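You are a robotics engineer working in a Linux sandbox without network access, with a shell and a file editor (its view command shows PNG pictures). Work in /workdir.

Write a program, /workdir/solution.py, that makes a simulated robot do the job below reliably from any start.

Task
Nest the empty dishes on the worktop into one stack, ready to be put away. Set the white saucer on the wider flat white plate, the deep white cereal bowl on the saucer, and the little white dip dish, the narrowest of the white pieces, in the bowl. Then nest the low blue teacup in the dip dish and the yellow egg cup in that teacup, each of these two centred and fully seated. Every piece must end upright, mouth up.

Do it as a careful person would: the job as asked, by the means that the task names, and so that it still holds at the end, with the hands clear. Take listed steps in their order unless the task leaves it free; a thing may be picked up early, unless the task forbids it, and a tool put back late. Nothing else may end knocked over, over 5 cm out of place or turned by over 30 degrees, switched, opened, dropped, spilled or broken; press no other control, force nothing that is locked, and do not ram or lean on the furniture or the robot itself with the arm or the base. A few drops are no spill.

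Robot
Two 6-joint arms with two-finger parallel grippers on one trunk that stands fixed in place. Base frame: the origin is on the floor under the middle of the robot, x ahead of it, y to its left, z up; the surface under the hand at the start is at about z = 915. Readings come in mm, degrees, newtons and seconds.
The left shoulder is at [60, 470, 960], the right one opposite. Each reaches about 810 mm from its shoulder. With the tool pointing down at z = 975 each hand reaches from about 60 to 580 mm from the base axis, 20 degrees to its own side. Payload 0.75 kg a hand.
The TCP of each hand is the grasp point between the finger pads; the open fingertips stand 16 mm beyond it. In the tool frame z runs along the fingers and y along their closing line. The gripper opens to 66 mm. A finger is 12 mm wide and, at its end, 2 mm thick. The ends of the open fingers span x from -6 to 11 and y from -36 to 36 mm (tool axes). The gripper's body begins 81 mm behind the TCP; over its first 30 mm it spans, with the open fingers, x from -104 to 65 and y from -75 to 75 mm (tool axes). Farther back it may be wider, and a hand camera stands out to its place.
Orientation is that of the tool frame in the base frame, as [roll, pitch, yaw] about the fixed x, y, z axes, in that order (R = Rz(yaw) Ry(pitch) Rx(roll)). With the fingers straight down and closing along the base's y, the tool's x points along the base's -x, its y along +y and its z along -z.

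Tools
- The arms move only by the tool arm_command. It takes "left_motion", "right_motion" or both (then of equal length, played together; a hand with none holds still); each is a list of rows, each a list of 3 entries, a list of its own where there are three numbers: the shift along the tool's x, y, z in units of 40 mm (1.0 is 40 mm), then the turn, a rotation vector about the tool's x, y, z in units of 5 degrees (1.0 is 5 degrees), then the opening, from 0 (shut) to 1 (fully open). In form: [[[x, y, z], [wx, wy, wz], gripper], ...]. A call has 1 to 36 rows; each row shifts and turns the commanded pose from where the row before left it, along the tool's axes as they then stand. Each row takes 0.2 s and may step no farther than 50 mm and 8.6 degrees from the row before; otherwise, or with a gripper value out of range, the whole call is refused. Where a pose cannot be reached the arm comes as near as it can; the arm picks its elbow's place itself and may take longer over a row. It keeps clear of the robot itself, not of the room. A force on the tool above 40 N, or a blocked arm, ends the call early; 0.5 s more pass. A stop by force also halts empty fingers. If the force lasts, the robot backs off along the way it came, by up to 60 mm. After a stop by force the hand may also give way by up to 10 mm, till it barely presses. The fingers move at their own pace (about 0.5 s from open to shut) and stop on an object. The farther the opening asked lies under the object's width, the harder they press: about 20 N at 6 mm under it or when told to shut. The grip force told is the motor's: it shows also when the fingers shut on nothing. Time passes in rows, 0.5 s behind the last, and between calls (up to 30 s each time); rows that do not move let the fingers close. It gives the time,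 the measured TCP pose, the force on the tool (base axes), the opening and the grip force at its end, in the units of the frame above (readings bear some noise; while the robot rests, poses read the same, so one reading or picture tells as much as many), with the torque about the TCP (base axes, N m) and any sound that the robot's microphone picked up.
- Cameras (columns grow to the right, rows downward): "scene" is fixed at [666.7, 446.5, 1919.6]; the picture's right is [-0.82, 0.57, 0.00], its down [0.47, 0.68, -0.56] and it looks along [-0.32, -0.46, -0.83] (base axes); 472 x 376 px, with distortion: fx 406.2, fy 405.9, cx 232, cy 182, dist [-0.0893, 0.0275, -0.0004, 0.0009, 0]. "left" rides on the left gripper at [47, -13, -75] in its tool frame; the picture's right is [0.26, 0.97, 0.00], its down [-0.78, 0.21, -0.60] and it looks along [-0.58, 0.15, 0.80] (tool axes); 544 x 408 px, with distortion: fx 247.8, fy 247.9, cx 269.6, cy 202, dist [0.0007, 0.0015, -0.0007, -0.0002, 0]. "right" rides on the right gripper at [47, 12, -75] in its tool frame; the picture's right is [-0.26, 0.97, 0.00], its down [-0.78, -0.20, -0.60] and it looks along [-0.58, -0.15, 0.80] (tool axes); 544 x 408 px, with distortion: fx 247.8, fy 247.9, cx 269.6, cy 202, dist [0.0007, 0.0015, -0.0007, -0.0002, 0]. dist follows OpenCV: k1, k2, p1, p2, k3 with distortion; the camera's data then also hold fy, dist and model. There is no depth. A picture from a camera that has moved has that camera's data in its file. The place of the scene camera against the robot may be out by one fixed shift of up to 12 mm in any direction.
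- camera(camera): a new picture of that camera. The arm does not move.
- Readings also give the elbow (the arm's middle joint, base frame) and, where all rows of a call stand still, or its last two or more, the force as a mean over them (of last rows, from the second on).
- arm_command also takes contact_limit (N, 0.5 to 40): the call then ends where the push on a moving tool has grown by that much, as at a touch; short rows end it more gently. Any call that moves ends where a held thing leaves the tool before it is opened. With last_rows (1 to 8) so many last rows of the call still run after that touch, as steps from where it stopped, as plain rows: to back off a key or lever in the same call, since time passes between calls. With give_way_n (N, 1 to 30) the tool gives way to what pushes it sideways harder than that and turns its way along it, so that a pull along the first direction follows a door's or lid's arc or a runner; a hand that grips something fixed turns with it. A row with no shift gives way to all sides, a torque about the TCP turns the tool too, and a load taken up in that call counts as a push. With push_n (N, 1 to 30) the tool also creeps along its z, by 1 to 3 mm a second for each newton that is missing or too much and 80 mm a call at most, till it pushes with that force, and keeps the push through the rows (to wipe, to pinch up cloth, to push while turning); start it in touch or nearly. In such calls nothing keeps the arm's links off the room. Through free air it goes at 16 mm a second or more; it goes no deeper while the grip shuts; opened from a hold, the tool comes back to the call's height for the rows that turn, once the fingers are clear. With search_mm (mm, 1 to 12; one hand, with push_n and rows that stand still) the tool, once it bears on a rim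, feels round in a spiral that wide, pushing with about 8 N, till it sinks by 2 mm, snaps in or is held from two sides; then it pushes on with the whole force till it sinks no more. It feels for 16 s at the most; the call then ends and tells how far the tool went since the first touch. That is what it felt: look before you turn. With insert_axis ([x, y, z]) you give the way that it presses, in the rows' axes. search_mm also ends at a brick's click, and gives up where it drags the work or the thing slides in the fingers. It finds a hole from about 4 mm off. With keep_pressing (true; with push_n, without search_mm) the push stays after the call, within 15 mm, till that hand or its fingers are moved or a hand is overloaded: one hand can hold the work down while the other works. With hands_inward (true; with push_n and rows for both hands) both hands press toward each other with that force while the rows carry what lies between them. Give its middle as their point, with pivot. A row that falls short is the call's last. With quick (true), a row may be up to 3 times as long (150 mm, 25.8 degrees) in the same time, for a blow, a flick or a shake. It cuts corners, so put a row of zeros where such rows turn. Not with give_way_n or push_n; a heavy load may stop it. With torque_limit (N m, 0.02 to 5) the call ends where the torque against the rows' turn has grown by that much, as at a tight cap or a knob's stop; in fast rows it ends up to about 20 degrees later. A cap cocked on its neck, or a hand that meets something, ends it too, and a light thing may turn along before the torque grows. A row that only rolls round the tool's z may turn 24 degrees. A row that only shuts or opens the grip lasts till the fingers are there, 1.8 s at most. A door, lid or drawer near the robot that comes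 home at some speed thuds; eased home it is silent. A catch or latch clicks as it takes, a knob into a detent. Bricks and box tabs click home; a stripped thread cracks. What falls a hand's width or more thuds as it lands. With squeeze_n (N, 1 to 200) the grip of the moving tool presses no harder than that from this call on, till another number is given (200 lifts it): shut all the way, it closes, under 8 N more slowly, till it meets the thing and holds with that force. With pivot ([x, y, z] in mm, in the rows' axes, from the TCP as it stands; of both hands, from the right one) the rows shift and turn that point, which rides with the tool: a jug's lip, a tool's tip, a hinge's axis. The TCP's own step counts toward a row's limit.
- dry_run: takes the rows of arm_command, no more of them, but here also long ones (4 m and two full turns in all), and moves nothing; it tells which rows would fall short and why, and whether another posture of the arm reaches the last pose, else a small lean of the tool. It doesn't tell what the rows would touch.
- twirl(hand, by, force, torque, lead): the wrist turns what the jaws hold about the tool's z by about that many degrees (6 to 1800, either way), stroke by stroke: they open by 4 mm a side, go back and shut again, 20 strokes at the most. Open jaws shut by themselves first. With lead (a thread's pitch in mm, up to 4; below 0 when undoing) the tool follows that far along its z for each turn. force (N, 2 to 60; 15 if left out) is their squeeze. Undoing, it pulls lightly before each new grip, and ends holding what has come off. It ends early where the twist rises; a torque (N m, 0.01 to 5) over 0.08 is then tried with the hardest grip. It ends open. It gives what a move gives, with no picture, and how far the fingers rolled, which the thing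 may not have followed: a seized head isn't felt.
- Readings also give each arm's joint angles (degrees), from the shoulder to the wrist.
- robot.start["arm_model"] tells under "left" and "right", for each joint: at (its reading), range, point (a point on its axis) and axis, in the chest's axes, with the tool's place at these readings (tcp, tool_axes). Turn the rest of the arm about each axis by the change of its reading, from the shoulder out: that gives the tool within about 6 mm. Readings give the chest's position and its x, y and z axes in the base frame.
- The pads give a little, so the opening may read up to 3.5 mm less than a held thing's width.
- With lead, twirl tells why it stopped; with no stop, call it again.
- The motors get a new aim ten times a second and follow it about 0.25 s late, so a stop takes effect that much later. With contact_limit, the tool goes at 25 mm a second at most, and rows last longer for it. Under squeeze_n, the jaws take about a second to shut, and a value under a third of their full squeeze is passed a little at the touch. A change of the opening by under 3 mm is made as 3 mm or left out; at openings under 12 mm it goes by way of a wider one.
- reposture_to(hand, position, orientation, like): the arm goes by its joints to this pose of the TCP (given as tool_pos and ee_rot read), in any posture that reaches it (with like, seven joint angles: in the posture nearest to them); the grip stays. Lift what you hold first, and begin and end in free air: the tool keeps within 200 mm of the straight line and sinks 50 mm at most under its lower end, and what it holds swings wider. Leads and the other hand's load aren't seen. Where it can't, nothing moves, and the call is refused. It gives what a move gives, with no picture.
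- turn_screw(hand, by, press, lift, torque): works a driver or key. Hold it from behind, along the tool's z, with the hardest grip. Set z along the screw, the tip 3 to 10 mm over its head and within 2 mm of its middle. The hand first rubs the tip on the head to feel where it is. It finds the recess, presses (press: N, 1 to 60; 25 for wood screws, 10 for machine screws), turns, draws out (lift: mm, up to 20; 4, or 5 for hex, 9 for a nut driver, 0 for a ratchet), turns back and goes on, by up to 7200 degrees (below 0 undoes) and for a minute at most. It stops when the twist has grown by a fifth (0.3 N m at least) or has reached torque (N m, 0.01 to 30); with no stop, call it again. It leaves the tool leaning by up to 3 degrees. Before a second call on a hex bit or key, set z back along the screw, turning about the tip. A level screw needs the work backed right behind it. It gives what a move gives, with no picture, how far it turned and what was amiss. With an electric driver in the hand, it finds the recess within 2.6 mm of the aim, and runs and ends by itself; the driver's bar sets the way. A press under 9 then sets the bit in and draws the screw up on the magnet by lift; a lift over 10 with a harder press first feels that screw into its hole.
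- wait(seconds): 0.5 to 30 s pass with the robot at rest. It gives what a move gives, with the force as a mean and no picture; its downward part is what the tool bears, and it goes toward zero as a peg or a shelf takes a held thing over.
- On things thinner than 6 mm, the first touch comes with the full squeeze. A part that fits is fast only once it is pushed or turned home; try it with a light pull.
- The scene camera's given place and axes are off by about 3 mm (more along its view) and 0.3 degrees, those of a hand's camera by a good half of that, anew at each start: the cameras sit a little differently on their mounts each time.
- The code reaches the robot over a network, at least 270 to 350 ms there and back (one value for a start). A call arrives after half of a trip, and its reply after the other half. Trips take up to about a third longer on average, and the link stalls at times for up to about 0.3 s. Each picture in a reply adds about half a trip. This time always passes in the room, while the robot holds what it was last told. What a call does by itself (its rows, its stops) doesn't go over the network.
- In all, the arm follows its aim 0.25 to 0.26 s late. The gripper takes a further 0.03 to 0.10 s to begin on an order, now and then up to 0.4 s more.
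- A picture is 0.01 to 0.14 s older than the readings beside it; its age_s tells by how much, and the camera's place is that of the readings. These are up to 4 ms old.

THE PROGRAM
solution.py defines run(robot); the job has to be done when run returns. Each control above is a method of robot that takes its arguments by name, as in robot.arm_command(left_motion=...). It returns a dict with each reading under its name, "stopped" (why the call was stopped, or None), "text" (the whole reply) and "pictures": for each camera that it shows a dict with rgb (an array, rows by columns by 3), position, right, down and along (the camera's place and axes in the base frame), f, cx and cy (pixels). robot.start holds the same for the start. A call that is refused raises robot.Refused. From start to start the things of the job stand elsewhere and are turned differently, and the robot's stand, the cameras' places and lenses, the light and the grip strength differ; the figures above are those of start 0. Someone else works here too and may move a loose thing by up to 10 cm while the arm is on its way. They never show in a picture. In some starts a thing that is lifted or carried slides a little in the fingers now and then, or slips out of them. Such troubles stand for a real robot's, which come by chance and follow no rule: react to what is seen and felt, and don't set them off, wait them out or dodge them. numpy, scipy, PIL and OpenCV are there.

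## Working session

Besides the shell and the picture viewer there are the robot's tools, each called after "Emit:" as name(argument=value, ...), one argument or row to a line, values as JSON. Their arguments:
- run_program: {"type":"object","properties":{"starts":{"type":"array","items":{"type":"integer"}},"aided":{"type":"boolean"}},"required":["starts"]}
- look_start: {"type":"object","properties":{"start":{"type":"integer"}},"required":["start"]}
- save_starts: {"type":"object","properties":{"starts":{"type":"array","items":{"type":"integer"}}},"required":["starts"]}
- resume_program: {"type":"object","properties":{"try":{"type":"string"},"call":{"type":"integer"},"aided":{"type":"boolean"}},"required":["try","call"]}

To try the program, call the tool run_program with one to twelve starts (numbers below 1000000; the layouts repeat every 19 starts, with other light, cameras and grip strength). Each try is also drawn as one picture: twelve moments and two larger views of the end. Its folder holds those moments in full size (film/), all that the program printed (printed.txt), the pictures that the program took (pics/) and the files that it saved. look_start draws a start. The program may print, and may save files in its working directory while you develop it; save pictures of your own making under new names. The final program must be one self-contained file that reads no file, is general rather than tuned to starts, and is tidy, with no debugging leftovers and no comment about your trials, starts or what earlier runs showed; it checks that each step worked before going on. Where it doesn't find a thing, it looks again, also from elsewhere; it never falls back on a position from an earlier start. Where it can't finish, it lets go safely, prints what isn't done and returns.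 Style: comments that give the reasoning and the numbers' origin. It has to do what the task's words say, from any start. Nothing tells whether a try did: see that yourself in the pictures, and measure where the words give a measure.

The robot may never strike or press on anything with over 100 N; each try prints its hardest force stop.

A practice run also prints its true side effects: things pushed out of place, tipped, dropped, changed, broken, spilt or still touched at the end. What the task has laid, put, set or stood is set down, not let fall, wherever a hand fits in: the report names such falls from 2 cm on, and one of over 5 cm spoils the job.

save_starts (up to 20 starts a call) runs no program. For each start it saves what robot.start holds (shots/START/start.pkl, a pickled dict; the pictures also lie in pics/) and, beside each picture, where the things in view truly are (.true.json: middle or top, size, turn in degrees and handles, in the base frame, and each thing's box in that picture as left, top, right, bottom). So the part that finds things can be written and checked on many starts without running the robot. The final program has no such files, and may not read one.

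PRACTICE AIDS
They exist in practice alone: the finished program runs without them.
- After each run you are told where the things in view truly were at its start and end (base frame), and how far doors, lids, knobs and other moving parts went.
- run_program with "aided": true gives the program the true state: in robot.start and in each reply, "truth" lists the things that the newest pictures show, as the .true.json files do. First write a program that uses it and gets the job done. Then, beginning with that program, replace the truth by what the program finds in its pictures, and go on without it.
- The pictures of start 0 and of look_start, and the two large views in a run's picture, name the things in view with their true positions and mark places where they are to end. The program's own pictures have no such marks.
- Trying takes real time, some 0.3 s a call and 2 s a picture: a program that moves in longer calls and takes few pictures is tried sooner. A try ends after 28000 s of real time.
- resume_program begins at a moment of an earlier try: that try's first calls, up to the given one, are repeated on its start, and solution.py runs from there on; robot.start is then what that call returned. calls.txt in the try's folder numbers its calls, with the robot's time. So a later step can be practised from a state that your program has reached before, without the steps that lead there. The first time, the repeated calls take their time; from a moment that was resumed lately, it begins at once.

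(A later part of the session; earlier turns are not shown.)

```bash
cd /workdir; cat src/c_arm.py
```

```text
# ---------------------------------------------------------------- the arms

UPPER_ARM, FOREARM, HAND = 305.9, 300.0, 200.0  # between the axes in arm_model
CRANK = 11.31    # the upper arm leans this far forward when the shoulder reads zero
# The joints' friction reads as a force of 11.5 N over the sine of half the elbow's bend.  With the wrist
# this far from the shoulder, that is 37 N; a straighter arm would be stopped at 40 N in free air.
LONGEST = 576.0
FULL_OPENING = 66.0
TIPS = np.array([0, 0, 16.0])                            # the fingertips in the tool frame
FLANGE = np.array([[0, 0, 1], [0, 1, 0], [-1, 0, 0.0]])  # tool axes when all wrist joints read zero
DOWNWARD = np.diag([-1.0, 1, -1])                        # tool axes with the fingers straight down
# The joints' ranges in arm_model, less a margin, and short of the stretched elbow and of the straight
# wrist, where the arm loses a freedom.  Work is planned well inside, to leave room for corrections.
END_STOPS = np.array([[-170, -100, 41, -170, 8, -170], [170, 67, 175, 170, 124, 170]])
PLANNED = np.array([[-140, -90, 47, -140, 14, -158], [140, 62, 162, 140, 120, 158]])
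# A joint moves only once its command leads it by about this much, and gravity adds to the lead.
# Both are taken from commands against readings, the friction a quarter short so as not to overshoot.
FRICTION = np.array([0.1, 0.1, 0.5, 0.1, 0.25, 0.1])
FRICTION_BY_REACH = np.array([0, 0.002, 0, 0, 0, 0])  # the shoulder's grows with its load: per mm out to the wrist
SAG = np.array([[-1, -3, -2.5, -2, -2, -2], [1, 1, 1.5, 2, 2, 2]])
OFFSETS = np.diag([1.5, 1.5, 1.5, 2.5, 1.5, 2.5]) ** 2  # covariance of the joints' errors: the told 2 to 6 degrees in all
LASTING = 0.96  # the share of those errors that is left from one look to the next, as posture and load change
# Spheres (x, y, z, radius) in the tool frame.  A finger, as measured in the other hand's pictures,
# with y from its inner face; then from the given spans the rail, the camera, the motor and the wrist.
FINGER = np.array([(0, 1, 13, 3), (0, 4, 0, 7), (7, 9, -20, 9), (-7, 9, -20, 9), (13, 13, -45, 13), (-13, 13, -45, 13)])
BODY = np.array([(0, y, -96, 17) for y in (-60, -30, 0, 30, 60)]
                + [(48, 0, -85, 18), (-45, 0, -115, 25), (-78, 0, -112, 28), (0, 0, -135, 35), (0, 0, -195, 42)])


def strain(postures):
    """How awkward postures are: zero when easy, infinite outside the planned ranges."""
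    margins = np.minimum(postures - PLANNED[0], PLANNED[1] - postures) / [20, 15, 20, 40, 20, 30]
    return np.where((margins < 0).any(-1), np.inf, (np.maximum(1 - margins, 0) ** 2).sum(-1))


def subdivided(postures, step):
    """The way through these postures, with no joint turning by more than a step at a time."""
    parts = [np.linspace(a, b, int(abs(b - a).max() / step) + 2)[1:] for a, b in zip(postures, postures[1:])]
    return np.vstack([postures[0], *parts])


def carried(poses, spheres):
    """Spheres of the tool frame, in the base frame at each of these poses."""
    centres = spheres[:, :3] @ poses[..., :3, :3].swapaxes(-1, -2) + poses[..., None, :3, 3]
    return np.concatenate([centres, np.broadcast_to(spheres[:, 3:], (*centres.shape[:-1], 1))], -1)


def apart(spheres, others):
    """The least distance of each set of spheres from these others."""
    return (length(spheres[..., None, :3] - others[:, :3]) - spheres[..., 3:] - others[:, 3]).min((-1, -2))


class Arm:
    """One arm.  Its methods deal in true postures and poses, as far as the hand's camera has shown them."""

    def __init__(self, robot, side):
        self.robot, self.side = robot, side
        self.read(robot.start)
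        self.shoulder = np.add(robot.start["chest position"], robot.start["arm_model"][side]["point"][1])
        self.rest = self.joints(frame(DOWNWARD, self.shoulder + [190, 0, 215]))  # high over the top's edge
        self.mount = inv(self.reading) @ View(robot.start["pictures"][side]).pose
        self.offsets = np.zeros(6)  # of the true joint angles from their readings
        self.doubt = OFFSETS
        self.command = None         # the posture that the next row starts from, where that is known
        self.play = np.zeros(6)     # the part of each joint's lead that friction takes
        self.opening = FULL_OPENING
        self.load = None            # the held dish, in the tool frame

    def read(self, reply):
        self.width, self.angles = reply[self.side + "_grip_width"], reply[self.side + "_joint angles"]
        R = Rotation.from_euler("xyz", reply[self.side + "_ee_rot"], degrees=True).as_matrix()
        self.reading = frame(R, reply[self.side + "_tool_pos"])

    @property
    def holding(self):
        return self.load is not None and self.width >= self.load.shape.grip.least

    @property
    def posture(self):
        return self.joints(self.reading) + self.offsets

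    @property
    def pose(self):
        return self.tool(self.posture)

    @property
    def eye(self):
        return (self.pose @ self.mount)[:3, 3]

    def chain(self, postures):
        """Where elbow and wrist are in these postures, and the tool's poses."""
        q = np.moveaxis(postures, -1, 0)
        R = about(UP, q[0])
        elbow = self.shoulder + R @ about(Y_AXIS, q[1] + CRANK) @ UP * UPPER_ARM
        R = R @ about(Y_AXIS, q[1] + q[2] - 90)
        wrist = elbow + R @ X_AXIS * FOREARM
        R = R @ about(X_AXIS, q[3]) @ about(Y_AXIS, q[4]) @ about(X_AXIS, q[5]) @ FLANGE
        return elbow, wrist, frame(R, wrist + R @ UP * HAND)

    def tool(self, postures):
        return self.chain(postures)[2]

    def joints(self, poses):
        """The elbow-up postures that put the tool at these poses, or stretch the arm toward them."""
        way = poses[..., :3, 3] - HAND * poses[..., :3, 2] - self.shoulder
        span = np.clip(length(way), 60, UPPER_ARM + FOREARM - 1)
        at_shoulder, at_elbow = np.degrees(np.arccos([
            (UPPER_ARM ** 2 + span ** 2 - FOREARM ** 2) / (2 * UPPER_ARM * span),
            (UPPER_ARM ** 2 + FOREARM ** 2 - span ** 2) / (2 * UPPER_ARM * FOREARM)]))
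        yaw = heading(way)
        shoulder = np.degrees(np.arccos(unit(way)[..., 2])) - at_shoulder - CRANK
        elbow = 180 - at_elbow + CRANK
        W = about(Y_AXIS, 90 - shoulder - elbow) @ about(UP, -yaw) @ poses[..., :3, :3] @ FLANGE.T
        wrist = (np.arctan2(W[..., 1, 0], -W[..., 2, 0]), np.arccos(np.clip(W[..., 0, 0], -1, 1)),
                 np.arctan2(W[..., 0, 1], W[..., 0, 2]))
        return np.stack([yaw, shoulder, elbow, *np.degrees(wrist)], -1)

    def eased(self, poses, most=15):
        """These poses, with the hand leant toward the shoulder by up to so many degrees where they are out of reach."""
        way, fingers = poses[..., :3, 3] - self.shoulder, poses[..., :3, 2]
        cosines = (length(way) ** 2 + HAND ** 2 - LONGEST ** 2) / (2 * HAND * length(way)), (unit(way) * fingers).sum(-1)
        allowed, angle = np.degrees(np.arccos(np.clip(cosines, -1, 1)))
        lean = unit(np.cross(fingers, way)) * np.clip(angle - allowed, 0, most)[..., None]
        return frame(turn(lean) @ poses[..., :3, :3], poses[..., :3, 3])

    def nudged(self, postures, shifts):
        """The postures that shift the tool like this, as far as the joints allow."""
        change = wrap(self.joints(self.eased(shifted(self.tool(postures), shifts))) - postures)
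        return np.clip(postures + change, *(END_STOPS + [[2], [-2]]))

    def spheres(self, postures, opening=FULL_OPENING, load=None):
        """The load, the fingers, the gripper's body and the arm in these postures, as spheres."""
        elbow, wrist, poses = self.chain(postures)
        finger = FINGER + [0, opening / 2, 0, 0]
        hand = np.vstack([*([load.skin()] if load else []), finger, finger * [1, -1, 1, 1], BODY])
        links = np.stack([(self.shoulder + elbow) / 2, *np.linspace(elbow, wrist, 5)[:-1]], -2)
        return np.concatenate([carried(poses, hand), np.insert(links, 3, 45, -1)], -2)

    def send(self, commands=()):
        """Command these postures, a row or more to each; with none, only the fingers move."""
        if self.command is None:  # rows are steps, so the pose that they start from has to be pinned
            self.command, self.play = self.joints(self.reading), np.zeros(6)
            rotation = Rotation.from_matrix(self.reading[:3, :3]).as_euler("xyz", degrees=True)
            self.robot.reposture_to(hand=self.side, position=self.reading[:3, 3].tolist(),
                                    orientation=rotation.tolist(), like=self.angles)
        postures = subdivided([self.command, *(commands if len(commands) else [self.command])], 4)
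        poses = self.tool(postures)
        rows = []
        for step in inv(poses[:-1]) @ poses[1:]:
            shift, twist = step[:3, 3], turn_vector(step)
            count = int(max(length(shift) / 45, length(twist) / 8)) + 1
            for i in range(count):
                rows.append([(shift @ turn(twist * i / count) / count / 40).tolist(), (twist / count / 5).tolist(),
                             self.opening / FULL_OPENING])
        self.command = None
        for first in range(0, len(rows), 36):
            reply = self.robot.arm_command(**{self.side + "_motion": rows[first:first + 36]})
            self.read(reply)
            short = [key for key in reply if key.startswith(self.side + " hand") and len(commands)]
            if reply["stopped"] or short:
                raise Setback(reply["stopped"] or short[0])
            if self.load and not self.holding:
                raise Setback(f"the {self.load.shape.name} has slipped out")
        self.command = postures[-1]

    def follow(self, postures):
        """Pass through these postures, leading each joint by what gravity and friction take from it.

        The lead is bounded, so a hand that is held up presses only lightly.
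        """
        if self.command is None:
            self.send()
        sag = np.clip(self.command - self.joints(self.reading) - self.play, *SAG)
        commands = []
        for before, q in zip([self.posture, *postures], postures):
            friction = FRICTION + FRICTION_BY_REACH * length((self.chain(q)[1] - self.shoulder) * FLAT)
            self.play = np.clip(self.play + 6 * (q - before), -friction, friction)
            commands.append(np.clip(q - self.offsets + sag + self.play, *END_STOPS))
        self.send(commands)

    def open_to(self, opening, steps=1):
        for between in np.linspace(self.opening, opening, steps + 1)[1:]:
            self.opening = float(between)
            self.send()

    def reach(self, goal, within=1.0, tries=5, step=8):
        """Go straight to a pose, adding again and again what the soft joints leave; returns what is left."""
        goal = self.eased(goal)
        for tried in range(tries + 1):
            pose = self.pose
            way, twist = goal[:3, 3] - pose[:3, 3], turn_vector(goal @ inv(pose))
            if max(length(way), length(twist)) < within or tried == tries:
                return length(way)
            shares = np.linspace(0, 1, int(max(length(way) / step, length(twist) / 3)) + 2)[1:, None]
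            postures = self.joints(frame(turn(twist * shares) @ pose[:3, :3], pose[:3, 3] + way * shares))
            self.follow(self.posture + wrap(postures - self.posture))

    def picture(self, doubt, scale=1.0):
        """A new picture, placed where the camera is believed to be."""
        view = View(self.robot.camera(camera=self.side)["pictures"][self.side], scale)
        self.reading = view.pose @ inv(self.mount)
        view.pose, view.pivot, view.doubt = self.pose @ self.mount, self.pose[:3, 3], doubt
        return view

    def learn(self, found):
        """Revise the joints' offsets by this hand's picture of some dishes; a step of a Kalman filter.

        The picture gives height and tilt against the worktop.  Across it the dishes are known only
        roughly; returns the shift that takes them to where this hand finds them.
        """
        def miss(posture, point):
            M = self.tool(posture) @ self.mount @ inv(view.pose)
            return np.r_[apply(M, point) - point, swing(UP, M[:3, 2])[:2]]

        view, spot = found.views[-1], found.dishes[0].foot
        self.offsets, self.doubt = LASTING * self.offsets, OFFSETS + LASTING ** 2 * (self.doubt - OFFSETS)
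        posture = self.posture
        now = miss(posture, view.pivot)
        J = np.array([miss(posture + nudge, view.pivot) - now for nudge in np.eye(6)]).T
        # A dish that is far from where it was has been moved, and says nothing about the hand's place.
        noise = found.doubt + doubt_of(10 if length(miss(posture, spot)[:2]) < 35 else 1000, 1, 0.4)
        gain = self.doubt @ J.T @ inv(J @ self.doubt @ J.T + noise)
        self.offsets, self.doubt = self.offsets - gain @ now, self.doubt - gain @ J @ self.doubt
        return miss(self.posture, spot)[:3] * FLAT
```

```bash
cd /workdir; cat src/d_plan.py
```

```text
# ---------------------------------------------------------------- planning

HEADROOM = 30              # kept on every way: the joints sag by up to 1 cm, and the readings err by as much
STANDOFF = 45              # the fingers come and go from this far out, which is clear of every rim
OVERVIEW = 110             # from this far back the hand's camera has the whole of a dish between the fingers
CLUTTER_TOP = TABLE + 285  # over the tallest things at the back, kettle and bottles
MIDDLE, HALF_DEPTH, HALF_WIDTH = np.array([520, 80, TABLE]), 340, 780  # the part of the top within reach
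BEARINGS = np.arange(0, 360, 10)
HANDLING, RECKLESS = 8, 40


def lack(room, wanted):
    """The cost of having less room than is wanted."""
    return (np.maximum(wanted - room, 0) / 12) ** 2


def height(spheres):
    return (spheres[..., 2] - spheres[..., 3]).min(-1) - TABLE


@dataclass(frozen=True)
class Hold:
    """A way for an arm to hold a dish; being round, the dish offers it at any bearing of its rim."""
    arm: Arm
    shape: Shape
    pitch: float
    side: int
    short: float = 0  # the fingers stop this much short on an egg cup that lies, to keep off the worktop

    def on(self, dish, bearing, standoff=0):
        """The tool's pose on the dish, or this far out along the fingers' way."""
        grip = self.shape.grip
        outward, _, along_wall = about(Y_AXIS, grip.lean).T
        y, z = self.side * outward, -along_wall
        R = np.c_[np.cross(y, z), y, z] @ about(Y_AXIS, self.pitch)
        # Pitched fingers turn about the TCP, which keeps what touches the wall evenly about the bearing.
        place = [grip.tips[0], 0, grip.tips[1]] + along_wall * abs(R @ TIPS @ z) - R[:, 2] * FLAT * self.short
        section = dish.pose @ frame(about(UP, bearing), np.zeros(3))
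        way_out = UP if dish.lying else section[..., :3, :3] @ about(Y_AXIS, grip.slope) @ UP
        return shifted(section @ frame(R, place), way_out * standoff)

    def facing(self, dish, bearing, distance):
        """The pose on the dish, drawn back along the fingers so that the camera has it in view."""
        return self.on(dish, bearing) @ frame(np.eye(3), [10, 0, -distance])

    @property
    def load(self):
        """The dish as it is expected to hang, in the tool frame."""
        dish = Dish(self.shape, np.zeros(3))
        pose = self.on(dish, 0)
        return dish.moved(inv(pose) @ turned_about(apply(pose, TIPS), Y_AXIS * -self.shape.grip.sag))


@dataclass(frozen=True)
class Move:
    """The plan for carrying a dish: how it starts, passes and ends, and at which bearing it is held on the way."""
    cost: float
    hold: Hold
    origin: Dish
    way: list
    bearings: np.ndarray
    goal: Dish  # on the bare worktop; None for the stack

    @property
    def postures(self):
        arm = self.hold.arm
        return arm.joints(arm.eased(np.array(list(map(self.hold.on, self.way, self.bearings)))))


def stroke(cup, R):
    """First and last pose of the push that tips a teacup back from its side.

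    Its weight acts 9 mm from the edge of its foot, so it falls upright once the top of its rim has gone
    back by 25 mm.  The fingers meet the rim 22 mm above their tips.
    """
    crest = cup.top + cup.shape.radius * unit(UP - cup.axis * cup.axis[2])
    return np.array([frame(R, crest + unit(cup.axis * FLAT) * ahead + R @ ([0, 0, 22] - TIPS)) for ahead in (30, -35)])


def cheapest(moves):
    return min(filter(None, moves), key=lambda move: move.cost, default=None)


class Worktop:
    """What is known to stand where, and the room that this leaves."""

    def __init__(self, arms):
        self.arms = arms
        self.loose = {}           # the dishes that are not yet part of the stack, by shape
        self.stack = []           # plate first
        self.places = []          # each dish that a hand has seen, wherever it stood
        self.handle = 0           # the bearing of the teacup's handle
        self.failed = Counter()   # how often each hold has gone wrong

    @property
    def next(self):
        return ORDER[len(self.stack)] if len(self.stack) < len(ORDER) else None

    def aside(self, shape):
        """The teacup's handle comes to lie on the dip dish's rim, which puts the cup 5 mm away from it."""
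        return about(UP, self.handle) @ X_AXIS * (-5 if shape.handle else 0)

    def leaning(self, shape):
        """The axis of a seated dish; the handle also leans the teacup by 4 degrees, and with it the egg cup."""
        return UP if shape.colour == WHITE else unit(self.aside(TEACUP) + 70 * UP)

    @property
    def seat(self):
        """The next dish, as it is to be set down."""
        foot = self.stack[-1].foot * FLAT + UP * (TABLE + sum(d.shape.floor for d in self.stack))
        if self.next is TEACUP:  # its handle touches the bowl's wall unless it keeps 3 mm off the bowl's middle too
            away, bowl = unit(self.aside(TEACUP)), self.stack[ORDER.index(BOWL)]
            foot += away * (3 + np.clip((bowl.foot - foot) @ away, 0, 6))
        return Dish(self.next, foot)

    def seated(self, doubt):
        """The stack with each dish standing on the floor of the last, under where its middle was seen."""
        dishes, level = [], TABLE
        for dish in self.stack:
            axis, half = self.leaning(dish.shape), dish.shape.height / 2
            foot = dish.middle * FLAT + UP * (level + half) - axis * half
            dishes.append(Dish(dish.shape, foot, axis, ON_TABLE if dish.shape is PLATE else doubt))
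            level += dish.shape.floor
        return dishes

    def fault(self, dish, under):
        """How badly a dish sits in another, as a share of what is allowed: off centre, too high or tilted.

        The allowances are what a seated dish may show, with 3 mm and 3 degrees for the measurement.
        """
        x, y, z = dish.middle - under.middle - self.aside(dish.shape)
        high = z - (dish.shape.height - under.shape.height) / 2 - under.shape.floor
        return max(np.hypot(x, y) / dish.shape.leeway, high / 6, length(swing(dish.axis, self.leaning(dish.shape))) / 8)

    def on_stack(self, dish):
        return (dish.foot[2] > dish.settled.foot[2] + 3
                and length((dish.foot - self.stack[0].foot)[:2]) < PLATE.radius + dish.shape.wall[0][0])

    def group(self, shape, doubt=None):
        """The dish as last seen on the worktop; or else the stack and what lies loose in it, all with this doubt."""
        if shape is not PLATE and not self.on_stack(self.loose[shape]):
            return [self.loose[shape].settled]
        inside = list(filter(self.on_stack, self.loose.values()))
        if doubt is None:
            return [*self.seated(NUDGED), *inside]
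        return [*self.seated(doubt), *(replace(dish, doubt=doubt) for dish in inside)]

    def whereabouts(self, shape):
        """The groups to look for, likeliest first: a dish that was held may have dropped into the stack, or off it."""
        groups = [self.group(shape)]
        if shape is self.next and any(hold.shape is shape for hold in self.failed):
            groups.append([*self.seated(NUDGED), replace(self.seat, doubt=ROUGH)])
        if groups[0][0].shape is not shape:
            groups.append([self.loose[shape].settled])
        return groups

    def record(self, group):
        """Note where a group of dishes has been seen."""
        if group[0].shape is PLATE:
            stack = group[:1]
            for under, before, dish in zip(self.stack, self.stack[1:], group[1:]):
                # A dish that is all but hidden is taken to have gone with the one under it.
                stack.append(dish if dish.plain else before.stepped(stack[-1].middle - under.middle))
            self.stack, group = stack, group[len(stack):]
        self.loose.update({dish.shape: dish for dish in group})

    def has_room_for(self, group):
        """Whether that is on the top, and no other dish is known to stand there, which would then be what was seen."""
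        known = [d for d in (*self.stack[:1], *self.loose.values()) if d.spread < 1]
        return (abs(group[0].foot - MIDDLE)[:2] < [HALF_DEPTH, HALF_WIDTH]).all() and not group[0].overlaps(known, 0.6)

    def cylinders(self, ignored):
        """Tops and radii of upright cylinders round the dishes and the arms' bases."""
        cylinders = [(d.top + UP * d.shape.radius * length(d.axis[:2]), d.shape.extent)
                     for d in (*self.stack, *self.loose.values()) if d.shape not in ignored]
        return [np.array(c) for c in zip(*cylinders, *((arm.shoulder + UP * 30, 80) for arm in self.arms))]

    def gap(self, spheres, ignored=()):
        tops, radii = self.cylinders(ignored)
        out, over = length(spheres[..., None, :2] - tops[:, :2]) - radii, spheres[..., None, 2] - tops[:, 2]
        distance = np.where((out > 0) & (over > 0), np.hypot(out, over), np.maximum(out, over))
        return (distance - spheres[..., 3:]).min((-1, -2))

    def overhang(self, spheres):
        """How far the spheres reach back among the tub, rack and other things that are not modelled.

        Sure to be free is only the front of the top and a wedge that opens from each dish toward the robot.
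        """
        x, y, z, radius = np.moveaxis(spheres, -1, 0)
        free = np.full(x.shape, 380.0)
        for dish in self.places:
            aside = np.maximum(abs(y - dish.foot[1]) - max(dish.shape.radius, 45), 0)
            free = np.maximum(free, dish.foot[0] + max(dish.shape.radius + 12, 55) - 1.5 * aside)
        return np.where(z - radius < CLUTTER_TOP, x + radius - free, -100).max(-1)

    def trouble(self, arm, poses, opening=FULL_OPENING, ignored=(), lean=0):
        """The cost of poses: strain, and being near dishes, the clutter or, with the gripper's body, the worktop."""
        postures = arm.joints(arm.eased(poses, lean))
        cost = strain(postures)
        spheres = arm.spheres(postures[cost < np.inf], opening)
        cost[cost < np.inf] += (lack(self.gap(spheres, ignored), HEADROOM) + lack(-self.overhang(spheres), 10)
                                + 2 * lack(height(spheres[:, 2 * len(FINGER):]), HEADROOM))
        return cost

    def grasp(self, hold, dish):
        """The cost of taking or leaving a dish with this hold, at each bearing."""
        arm, opening, poses = hold.arm, hold.shape.grip.approach, hold.on(dish, BEARINGS)
        ignored = [hold.shape] + [d.shape for d in self.stack if self.on_stack(dish)]
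        cost = np.maximum(self.trouble(arm, poses, opening, ignored),
                          self.trouble(arm, hold.on(dish, BEARINGS, STANDOFF), opening, ignored, lean=6))
        if dish.lying:  # the lower fingertip has to clear the worktop
            room = poses[:, 2] @ [*TIPS, 1] - abs(poses[:, 2, 1]) * opening / 2 - TABLE
            cost += np.where(room > 1, 4 * lack(room, 14), np.inf)
        # Short reaches sag least, and a wrist near its middle is ready for the next turn.
        postures = arm.joints(poses)
        return cost + (length(arm.chain(postures)[1] - arm.shoulder) / 700) ** 4 + (postures[:, 5] / 200) ** 2

    def route(self, hold, dish, goal):
        """The easiest move with this hold, or None.

        The dish goes low and straight, and is turned about its own axis on the way as the joints
        need it: the cheapest chain of bearings is found by dynamic programming.
        """
        arm, shape, end = hold.arm, hold.shape, goal or self.seat
        first = self.grasp(hold, dish)
        last = self.grasp(hold, end) if first.min() < np.inf else first
        if last.min() == np.inf:
            return None
        first += np.minimum(self.trouble(arm, hold.facing(dish, BEARINGS, OVERVIEW), ignored=[shape]), 20) / 2
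        if shape.handle:  # the fingers keep away from it
            first[abs(wrap(BEARINGS - self.handle)) < 50] = np.inf
        tops, radii = self.cylinders([shape])
        hanging = hold.load.moved(hold.on(Dish(shape, np.zeros(3)), 0)).lowest
        way = []
        for foot, axis in np.linspace([dish.foot, dish.axis], [end.foot, end.axis], 13):
            passing = Dish(shape, foot, unit(axis))
            ramps = tops[:, 2] - 2 * np.maximum(length((passing.middle - tops) * FLAT) - radii - shape.extent - HEADROOM, 0)
            way.append(passing.stepped(UP * (max(*ramps, TABLE) + HEADROOM - hanging - passing.lowest)))
        table = self.trouble(arm, np.array([hold.on(passing, BEARINGS) for passing in way]), 0, [shape], lean=15)
        table[1:-1] *= 0.1
        cost, choices = first + table[0] / 2, []
        for row in table[1:]:
            options = np.array([np.roll(cost, step) + 0.025 * step ** 2 for step in range(-2, 3)])
            choices.append(options.argmin(0) - 2)
            cost = options.min(0) + row
        cost += last
        chain = [cost.argmin()]
        for steps in reversed(choices):
            chain.insert(0, (chain[0] - steps[chain[0]]) % len(BEARINGS))
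        # The camera is off the fingers' plane, and sees more of a leaning wall from its inner side.
        extra = (hold.side * arm.mount[1, 3] > 0) * shape.grip.lean / 30 + 1.5 * self.failed[hold]
        extra += 0 if dish.lying else (hold.pitch / 36) ** 2
        origin = Dish(shape, np.r_[dish.middle[:2], dish.lowest]) if self.on_stack(dish) else dish.settled
        return Move(cost.min() + extra, hold, origin, way, BEARINGS[chain], goal) if cost.min() < RECKLESS else None

    def plan(self, dish, goal=None):
        """The easiest move that takes the dish to the stack or to a goal on the worktop, or None."""
        most = 156 if goal and goal.lying else dish.shape.grip.pitch[goal is not None and not self.on_stack(dish)]
        pitches = {0, most, -most, *range(12, most, 12), *range(-12, -most, -12)}
        if dish.lying:  # between these, the camera would look into the mouth and could not tell how far it is
            pitches -= set(range(0, 55))
        return cheapest(self.route(Hold(arm, dish.shape, pitch, side, 8 * dish.lying), dish, goal)
                        for arm, pitch, side in product(self.arms, pitches, (1, -1)))

    def bare_spots(self, dish, view):
        """Where the dish could stop on its way to the stack, the likeliest by distance first."""
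        def stretch(*ends):
            # An arm works best about 450 mm from its shoulder.
            return min(sum(((length(end - arm.shoulder) - 450) / 200) ** 4 for end in ends) for arm in self.arms)

        spots = MIDDLE + grid(220, 600, 25)
        skins = Dish(dish.shape, np.zeros(3)).skin() + np.insert(spots, 3, 0, 1)[:, None]
        front = min(d.foot[0] - d.shape.radius for d in self.places)  # the top is sure to reach this far
        margin = dish.shape.radius + 20  # the dish is set down by the readings, which err by up to 15 mm
        free = (view.bare(spots, margin, self.places) & (spots[:, 0] > front + margin)
                & (self.gap(skins, [dish.shape]) > HEADROOM) & (self.overhang(skins) < 0))
        return sorted(spots[free], key=lambda spot: stretch(dish.foot, spot) + stretch(spot, self.seat.foot))

    def relays(self, dish, goals):
        """Moves to some of these goals, each charged with the next: on to the stack, or standing the dish up."""
        def relay(goal):
            move = self.plan(dish, goal)
            onward = move and self.plan(goal, goal.at_rest(None) if goal.lying else None)
            return onward and replace(move, cost=move.cost + onward.cost + HANDLING * (1 + goal.lying))

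        return islice(filter(None, map(relay, goals[:60])), 12)

    def best_move(self, dish, view):
        """The move to the stack; if that is awkward, perhaps one to a spot on the way there; or None.

        A far dish is known only to within 3 cm as yet, so it is tried even if it seems that much out of reach.
        """
        inward = unit(min((arm.shoulder - dish.foot for arm in self.arms), key=length) * FLAT)
        standing = [Dish(dish.shape, spot) for spot in self.bare_spots(dish, view)]
        # An egg cup that lies with its mouth turned away has to be fetched nearer before it can be stood up.
        lying = [goal.at_rest(heading(dish.axis) + veer) for goal in standing[:3 * dish.lying] for veer in (0, 60, -60)]
        for nearer in (dish.stepped(inward * by) for by in (0, 15, 30)):
            move = None if dish.lying else self.plan(nearer)
            for goals in (standing, lying):
                if not move or move.cost > HANDLING + 3:
                    move = cheapest([move, *self.relays(nearer, goals)])
            if move:
                return move
        return None

    def fingertip_for(self, cup):
        """The arm and the hand's orientation that are easiest for tipping the teacup back."""
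        yaw, lean, roll = np.array(list(product(range(-45, 46, 15), range(0, 71, 10), range(0, 360, 30)))).T
        options = []
        for arm in self.arms:
            R = about(UP, heading(cup.foot - arm.shoulder) + yaw) @ about(Y_AXIS, -lean) @ DOWNWARD @ about(UP, roll)
            poses = stroke(cup, R)
            cost = self.trouble(arm, np.array([*poses, *shifted(poses, UP * 35)]), 0, [cup.shape]).max(0)
            cost += (lean / 30) ** 2 + (length(arm.joints(poses[0]) - arm.rest) / 130) ** 2
            options.append((cost.min(), arm, R[cost.argmin()]))
        cost, arm, R = min(options, key=lambda option: option[0])
        if cost > RECKLESS:
            raise Lost("the teacup lies where no hand can right it")
        return arm, R

    def vantage(self, arm, dishes, distance, earlier=()):
        """Cost and posture for looking at dishes from about this far, and from another side than the earlier eyes."""
        other, = (a for a in self.arms if a is not arm)
        obstacle = other.spheres(other.posture if other.load else other.rest, other.opening)
        target = np.mean([d.top for d in dishes[-2:]], axis=0)
        yaw, slope, roll, stretch = np.array(list(product(range(-90, 91, 15), range(25, 66, 10), range(0, 360, 30),
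                                                          (1, 1.25, 1.55, 1.9)))).T
        sight = about(UP, heading(target - arm.shoulder) + yaw) @ about(Y_AXIS, 90 + slope) @ about(UP, roll)
        eyes = target - (distance * stretch)[:, None] * sight[:, :, 2]
        # The gap between the open fingers lies 5 degrees over the middle of the picture.
        poses = frame(sight @ about(X_AXIS, -5), eyes) @ inv(arm.mount)
        postures = arm.joints(poses)
        # A flat view shows little of a dish, and a far one shows it small.
        cost = strain(postures) + lack(slope, 50) + 4 * (stretch - 1) + (length(postures - arm.rest) / 130) ** 2
        for eye in earlier:
            cost += lack(np.degrees(np.arccos(np.clip(sight[:, :, 2] @ unit(target - eye), -1, 1))), 40)
        best = np.argsort(cost)[:min(np.isfinite(cost).sum(), 250)]
        cost, eyes, postures, spheres = cost[best], eyes[best], postures[best], arm.spheres(postures[best])
        cost += (lack(self.gap(spheres), HEADROOM) + lack(-self.overhang(spheres), 10) + lack(height(spheres), 90)
                 + lack(apart(spheres, obstacle), 80))
        # The other hand should hide little of the rim, there and lower down.
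        rims = np.vstack([circle(dishes[-1].shape.radius, 0, 12) + top for top in (dishes[-1].top, target)])
        lines, centres = unit(rims - eyes[:, None]), obstacle[:, :3] - eyes[:, None]
        misses = length(np.cross(lines[:, :, None], centres[:, None])) - obstacle[:, 3]
        cost += 6 * (misses.min(2) < 5).mean(1)
        for i in np.argsort(cost):
            way = subdivided([arm.posture, postures[i], arm.rest], 4)
            if not other.load or apart(arm.spheres(way), obstacle).min() > 45:
                return cost[i], postures[i]
        return np.inf, None

    def clear_way(self, arm, postures):
        """The way through these postures, drawn back from the clutter and raised over the dishes as far as needed."""
        def body(way):
            return arm.spheres(way, arm.opening, arm.load)

        def ramped(needs):
            # Each need holds for 2 cm to either side and then eases off at 45 degrees.
            return (needs - np.maximum(abs(marks[:, None] - marks) - 20, 0)).max(1).clip(0)

        way = subdivided([arm.posture, *postures], 2.5 if arm.load else 3.5)
        marks = np.r_[0, np.cumsum(length(np.diff(body(way)[..., :3], axis=0)).mean(1))]
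        pulls = np.minimum(ramped(self.overhang(body(way))), 1.5 * np.minimum(marks, marks[-1] - marks))
        way = arm.nudged(way, np.outer(-pulls, X_AXIS))
        rises = np.arange(0, 151, 6)
        spheres = body(arm.nudged(way[:, None], np.outer(rises, UP)))
        clear = np.minimum(np.minimum(self.gap(spheres), height(spheres)), HEADROOM - 4)
        way = arm.nudged(way, np.outer(ramped(rises[clear.argmax(1)]), UP))
        return [*way, postures[-1]]
```

```bash
cd /workdir; cat src/e_job.py
```

```text
# ---------------------------------------------------------------- the job

# How far a hand's camera may be from where it is thought to be, against the dishes that it sees.
AFTER_TRAVEL = doubt_of(30, 6, 2.5)
AFTER_STEP = doubt_of(3, 2.5, 1)
UNMOVED = doubt_of(0.5, 0.3, 0.1)
MOST_STEPS, MOST_SETBACKS, MOST_PLACINGS = 60, 10, 4  # a job without mishaps takes about 20 steps


def moved_to(dishes, spot):
    return [d.stepped((spot - dishes[0].foot) * FLAT) for d in dishes]


class Job:
    def __init__(self, robot):
        self.robot = robot
        self.arms = [Arm(robot, side) for side in ("left", "right")]
        self.top = Worktop(self.arms)
        self.move = None           # the move in progress
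        self.unsure = []           # the shapes that have to be looked at before anything more is carried
        self.placings = Counter()  # how often each shape has been set on the stack

    # ------------------------------------------------------------ moving

    def travel(self, arm, postures):
        """Take a hand and its load through these postures; an idle arm gets out of the way first."""
        self.park(other for other in self.arms if other is not arm)
        arm.follow(self.top.clear_way(arm, postures))

    def park(self, arms):
        for arm in arms:
            if not arm.load and abs(arm.posture - arm.rest).max() > 8:
                arm.follow(self.top.clear_way(arm, [arm.rest]))

    # ------------------------------------------------------------ finding

    def look(self, arm, dishes, halves, earlier=None, doubt=AFTER_TRAVEL, scale=1.0, least=0.7):
        """Find dishes that stand together in a new hand picture, searching ever wider; None if they are not in it."""
        view = arm.picture(doubt, scale)
        for half in halves:
            # A cup that is far from where it was may well have tipped over.
            found = best_of(locate(view, way, half) for way in (ways_to_lie(dishes) if half > 100 else [dishes]))
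            if earlier:
                found = found.joined(earlier)
            if found.sure(least) and self.top.has_room_for(found.as_from(view)):
                return found.shifted(arm.learn(found))
        return None

    def examine(self, dishes, arms, distance, earlier=None, halves=(40, 140), tries=1, least=0.7):
        """Go and look at dishes where they are thought to be, with the handiest of these arms."""
        tried = [earlier.views[-1].eye] if earlier else []
        for _ in range(tries):
            _, posture, arm = min(((*self.top.vantage(a, dishes, distance, tried), a) for a in arms), key=lambda v: v[0])
            if posture is None:
                break
            self.travel(arm, [posture])
            found = self.look(arm, dishes, halves, earlier, least=least)
            if found:
                return found
            tried.append(arm.eye)
            distance *= 1.15
        return None

    def second_side(self, found, arms, distance):
        """Add a picture of a dish in or over the stack: one alone cannot well tell too high from too near."""
        self.top.record(found.dishes[:-1])
        dishes = [*self.top.seated(IN_STACK), replace(found.dishes[-1], doubt=ASKEW)]
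        return self.examine(dishes, arms, distance, found, (25,), tries=2, least=0.65)

    def scene(self):
        self.park(self.arms)
        return View(self.robot.camera(camera="scene")["pictures"]["scene"])

    def guesses(self, view, ways):
        """The places on the whole top where the scene camera may show a group in one of these ways, likeliest first."""
        fits = [Sighting([view.shifted(-shift)], dishes).fitted(3) for dishes in (moved_to(way, MIDDLE) for way in ways)
                for shift in view.search(dishes, HALF_DEPTH, HALF_WIDTH, count=6)]
        fits.sort(key=lambda fit: -sum(d.evidence for d in fit.dishes))
        guesses = []
        for guess in (fit.as_from(view) for fit in fits):
            if self.top.has_room_for(guess) and all(length(guess[0].foot - better[0].foot) > 100 for better in guesses):
                guesses.append(guess)
        return guesses

    def survey(self):
        """Guess where all the dishes are, to have each looked at before anything is carried among them."""
        view, chosen = self.scene(), {}
        guesses = [dish for shape in ORDER for dish, in self.guesses(view, [[Dish(shape, MIDDLE)]])]
        # The cups go first: their colour makes them sure, and the dip dish has the teacup's rim.
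        for dish in sorted(guesses, key=lambda d: (d.shape.colour != WHITE, d.evidence), reverse=True):
            if not dish.overlaps(chosen.values(), 0.9):
                chosen.setdefault(dish.shape, dish)
        for shape in ORDER:
            self.top.record([replace(chosen.get(shape, Dish(shape, MIDDLE)), doubt=ROUGH)])
        self.unsure = sorted(ORDER, key=lambda shape: -self.top.group(shape)[0].foot[1])

    def glance(self):
        """Check by the scene camera that nobody has shifted a dish, and follow any that has been."""
        view = self.scene()
        for shape in (PLATE, *self.top.loose):
            group = self.top.group(shape, IN_STACK)
            if group[0].shape is shape:
                here = locate(view, group, 30)
                if here.dishes[0].seen > 0.5 and here.rating < 0.6:
                    near = locate(view, group, 140)
                    there = near.as_from(view)
                    if near.rating > max(0.7, here.rating + 0.25) and self.top.has_room_for(there):
                        self.top.record(there)
                        if length(there[0].foot - group[0].foot) > 45:  # more than the cameras can disagree by
                            self.unsure.append(shape)
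        return view

    def search(self, dishes):
        """Find dishes afresh: by the scene camera's guesses, then by going over the top with the hands."""
        for guess in self.guesses(self.scene(), ways_to_lie(dishes))[:4]:
            found = self.examine(guess, self.arms, 300)
            if found:
                return found
        for spot in sorted(MIDDLE + grid(100, 750, 240) - [40, 0, 0], key=lambda spot: spot[1]):
            found = self.examine(moved_to(dishes, spot), self.arms, 400, halves=(260,))
            if found:
                return found
        raise Lost(f"the {dishes[-1].shape.name} is nowhere to be seen")

    def find(self, shape):
        """Look closely for a dish where it may be, failing that everywhere; if it sits well, it joins the stack."""
        top, groups = self.top, self.top.whereabouts(shape)
        found = next(filter(None, (self.examine(group, self.arms, 280, tries=2) for group in groups)), None)
        found = found or self.search(next(group for group in groups if group[0].shape is shape))
        nested = found.dishes[0].shape is not shape
        if nested:
            found = self.second_side(found, self.arms, 230) or found
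        top.record(found.dishes)
        top.places.append(found.dishes[0])
        if shape.handle:
            top.handle = found.views[-1].handle_bearing(found.dishes[-1])
        if nested and shape is top.next:
            # Each further try may shift the others, so a dish that has been set down twice gets more leeway.
            if top.fault(top.loose[shape], top.stack[-1]) < (1 if self.placings[shape] < 2 else 1.5):
                top.stack.append(top.loose.pop(shape))
            else:
                print(f"The {shape.name} does not sit well.")

    # ------------------------------------------------------------ handling

    def face(self, arm, shape, half, **how):
        """Look at the dish before the fingers; returns it as it stands against the hand."""
        found = self.look(arm, self.top.group(shape, IN_STACK), (half,), **how)
        if not found:
            self.unsure.append(shape)
            raise Setback(f"the {shape.name} is not where it was")
        self.top.record(found.dishes)
        return found.dishes[-1].moved(arm.pose @ arm.mount @ inv(found.views[-1].pose))

    def tip_back(self, cup):
        """Tip a teacup that lies back onto its foot, with the shut fingers."""
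        arm, R = self.top.fingertip_for(cup)
        self.travel(arm, [arm.joints(arm.eased(stroke(cup, R)[0] @ frame(np.eye(3), [0, 0, -OVERVIEW])))])
        cup = self.face(arm, cup.shape, 25, least=0.58)
        start, end = stroke(cup, R)
        self.unsure.append(cup.shape)
        arm.opening = 0
        try:
            arm.reach(shifted(start, UP * 35), within=4, tries=2)
            arm.reach(start, within=3, tries=3)
            arm.reach(end, within=6, tries=1, step=3)
            self.top.record([cup.at_rest(None).stepped((end - start)[:3, 3] / 2)])
            arm.reach(shifted(end, UP * STANDOFF), within=10, tries=2, step=5)
        finally:
            arm.opening = FULL_OPENING

    def pick(self, move):
        """Pinch the dish, guided by the hand's own camera, and lift it."""
        hold, bearing, top = move.hold, move.bearings[0], self.top
        arm, shape = hold.arm, hold.shape
        self.travel(arm, [arm.joints(hold.facing(top.loose[shape], bearing, OVERVIEW))])
        dish = self.face(arm, shape, 25, least=0.58)
        arm.reach(hold.facing(dish, bearing, STANDOFF), within=4, tries=2)
        dish = self.face(arm, shape, 8, doubt=AFTER_STEP, scale=0.6, least=0.55)
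        arm.opening = shape.grip.approach
        arm.reach(hold.on(dish, bearing, 34), within=2)
        arm.reach(hold.on(dish, bearing, 8), within=2, tries=1)
        arm.reach(hold.on(dish, bearing), within=1.2, tries=4)
        if arm.reach(hold.on(dish, bearing), within=3, tries=3) > 5:  # a stretched arm sticks and slips by that much
            raise Setback(f"the fingers do not get down on the {shape.name}")
        arm.open_to(0)
        if arm.width < shape.grip.least:
            raise Setback(f"the fingers have missed the {shape.name}")
        arm.load = hold.load
        del top.loose[shape]
        arm.reach(shifted(arm.pose, UP * (move.way[0].lowest - dish.lowest)), within=6, tries=2, step=5)

    def poised(self, hold, bearing, seat, height=0):
        """The tool pose that has the load, as it sits in the fingers, this high over its seat."""
        def levelled(pose, part=np.eye(3)):
            return turned_about(apply(pose, TIPS), part @ swing(hold.arm.load.moved(pose).axis, seat.axis)) @ pose

        pose = hold.on(seat, bearing)
        outward = about(UP, bearing) @ X_AXIS
        # A dish that hangs is levelled only sideways, since the fingers have no room to lean any further.
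        pose = levelled(pose, np.outer(outward, outward)) if hold.shape.grip.sag else levelled(pose)
        # The saucer turns level about the fingertips as it is set down; the others tip down when let go.
        ending = hold.arm.load.moved(levelled(pose) if hold.shape is SAUCER else pose)
        lowest = hold.arm.load.moved(pose).lowest if height else ending.lowest
        return shifted(pose, (seat.foot - ending.foot) * FLAT + UP * (seat.lowest + height - lowest))

    def let_go(self, hold, bearing, dish):
        """Open the fingers and draw them out along the dish's wall, which ends the move."""
        arm = hold.arm
        arm.load, self.top.loose[hold.shape] = None, dish
        arm.open_to(max(hold.shape.grip.release, arm.opening), 2)
        way_out = (hold.on(dish, bearing, STANDOFF) - hold.on(dish, bearing))[:3, 3]
        arm.reach(shifted(arm.pose, way_out), within=10, tries=2, step=5)
        arm.opening, self.move = FULL_OPENING, None
        self.unsure.append(hold.shape)

    def set_down(self, hold, bearing, goal):
        """Set the load down by the readings alone, 2 mm low so that it does not fall."""
        hold.arm.reach(self.poised(hold, bearing, goal, 10), within=2, tries=3)
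        hold.arm.reach(self.poised(hold, bearing, goal.stepped(-2 * UP)), within=2, tries=1, step=3)
        self.let_go(hold, bearing, replace(goal, doubt=ASKEW))

    def adopt(self, arm, found):
        """Take over the load's tilt as the watching hand saw it; returns by how much the two hands differ."""
        self.top.record(found.dishes[:-1])
        pose, seen = arm.pose, found.dishes[-1]
        load = arm.load.moved(pose)
        load = load.moved(turned_about(apply(pose, TIPS), swing(load.axis, seen.axis)))
        arm.load = load.moved(inv(pose))
        return load.top - seen.top

    def nest(self, hold, bearing):
        """Lower the load into the stack, step by step under the other hand's eye."""
        arm, shape, top = hold.arm, hold.shape, self.top
        watcher, = (other for other in self.arms if other is not arm)

        def first_side():
            load = replace(arm.load.moved(arm.pose), doubt=CARRIED)
            return self.examine([*top.seated(IN_STACK), load], [watcher], 320, halves=(40,), tries=3, least=0.65)

        found = first_side()
        found = found and (self.second_side(found, [watcher], 320) or first_side())
        if not found:
            raise Setback(f"the {shape.name} does not show over the stack")
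        offset, vantage = self.adopt(arm, found), found.views[-1]
        rim = max(d.top[2] for d in top.stack) - top.seat.foot[2]
        for level in sorted({rim + 8, min(rim + 8, 28), 6}, reverse=True):
            for _ in range(3 if level > 6 else 1):  # low down, the load would only chase what it pushes aside
                arm.reach(self.poised(hold, bearing, top.seat.stepped(offset), level), within=1.2, tries=3, step=6)
                view = watcher.picture(UNMOVED)
                view.pose, view.pivot = vantage.pose, vantage.pivot
                load = arm.load.moved(arm.pose).stepped(-offset)
                # Along the line of sight the readings are trusted more than the picture.
                ray = np.r_[unit(load.top - vantage.eye), 0, 0]
                doubts = [doubt_of(3, 3, 2) - 8.5 * np.outer(ray, ray)] + [CARRIED] * bool(level > rim)  # it may have slid
                fits = (locate(view, [*top.seated(IN_STACK), replace(load, doubt=doubt)], 0) for doubt in doubts)
                # Where the stack or the hand hides the load, the readings serve for the short way that is left.
                offset = next((self.adopt(arm, fit) for fit in fits if fit.sure(0.65) and fit.dishes[-1].plain), offset)
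                if length((self.poised(hold, bearing, top.seat.stepped(offset), level) - arm.pose)[:2, 3]) < 1.8:
                    break
        arm.reach(self.poised(hold, bearing, top.seat.stepped(offset)), within=2, tries=1 + (shape is SAUCER), step=3)
        self.placings[shape] += 1
        self.let_go(hold, bearing, replace(top.seat, doubt=ASKEW))

    def carry(self, shape):
        """Take a loose dish to the stack, or else to a bare spot on the way there."""
        if self.placings[shape] >= MOST_PLACINGS:
            raise Lost(f"the {shape.name} will not sit")
        top, view = self.top, self.glance()
        if self.unsure:
            return
        if shape is TEACUP and top.loose[shape].lying:
            return self.tip_back(top.loose[shape])
        move = self.move = top.best_move(top.loose[shape], view)
        if not move:
            raise Lost(f"no arm can bring the {shape.name} to the stack")
        self.pick(move)
        self.glance()
        if PLATE in self.unsure:
            raise Setback("the stack has been shifted")
        self.travel(move.hold.arm, move.postures)
        if shape.handle:
            top.handle += move.bearings[-1] - move.bearings[0]
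        if move.goal:
            self.set_down(move.hold, move.bearings[-1], move.goal)
        else:
            self.nest(move.hold, move.bearings[-1])

    def abandon(self, move):
        """End a move that has gone wrong: put the dish back if it is still held, and draw the hand out."""
        hold, top = move.hold, self.top
        arm = hold.arm
        top.failed[hold] += 1
        reply = self.robot.wait(seconds=0.5)
        for each in self.arms:
            each.read(reply)
            each.command = None  # a stop drops the commanded poses
        if not arm.load:
            return self.let_go(hold, move.bearings[0], replace(top.loose[hold.shape], doubt=ROUGH))
        load = arm.load.moved(arm.pose)
        passed = length(move.postures - arm.posture).argmin()
        if arm.holding:
            arm.reach(shifted(arm.pose, UP * max(move.way[passed].lowest - load.lowest, 0)), within=8, tries=2, step=5)
            self.travel(arm, move.postures[passed::-1])
            self.set_down(hold, move.bearings[0], move.origin)
            self.unsure.append(PLATE)
        else:
            below = np.r_[load.middle[:2], min(load.lowest, top.seat.foot[2])]
            self.let_go(hold, move.bearings[passed], Dish(hold.shape, below, doubt=ROUGH))

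    def step(self):
        """Do what comes next: clear up a mishap, look at what is in doubt, add a dish.  False when all is done."""
        top = self.top
        if not top.stack:
            self.survey()
        elif self.move:
            self.abandon(self.move)
        elif self.unsure:
            shape = self.unsure[0]
            if shape is PLATE or shape in top.loose:
                self.find(shape)
            self.unsure = [other for other in self.unsure if other is not shape]
        elif top.next:
            self.carry(top.next)
        else:
            self.park(self.arms)
            return False
        return True

    def work(self):
        setbacks = 0
        for _ in range(MOST_STEPS):
            try:
                if not self.step():
                    return
            except Setback as setback:
                print("Setback:", setback)
                setbacks += 1
                if setbacks == MOST_SETBACKS:
                    break
        raise Lost("too much has gone wrong")

    def give_up(self):
        """Put back what is held and take the hands away, as far as the arms will go."""
        for _ in range(3):
            with suppress(Setback, self.robot.Refused):
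                if self.move:
                    self.abandon(self.move)
                self.park(self.arms)
                return


def run(robot):
    job = Job(robot)
    try:
        job.work()
    except (Lost, robot.Refused) as reason:
        job.give_up()
        print(f"Stopped: {reason}.")
    stack = job.top.stack
    missing = [shape.name for shape in ORDER[len(stack):]]
    askew = [dish.shape.name for under, dish in zip(stack, stack[1:]) if job.top.fault(dish, under) > 1.5]
    print("Not in the stack: " + ", ".join(missing) if missing else "All six dishes are nested.")
    if askew:
        print("Pushed off centre on the way:", ", ".join(askew))
```

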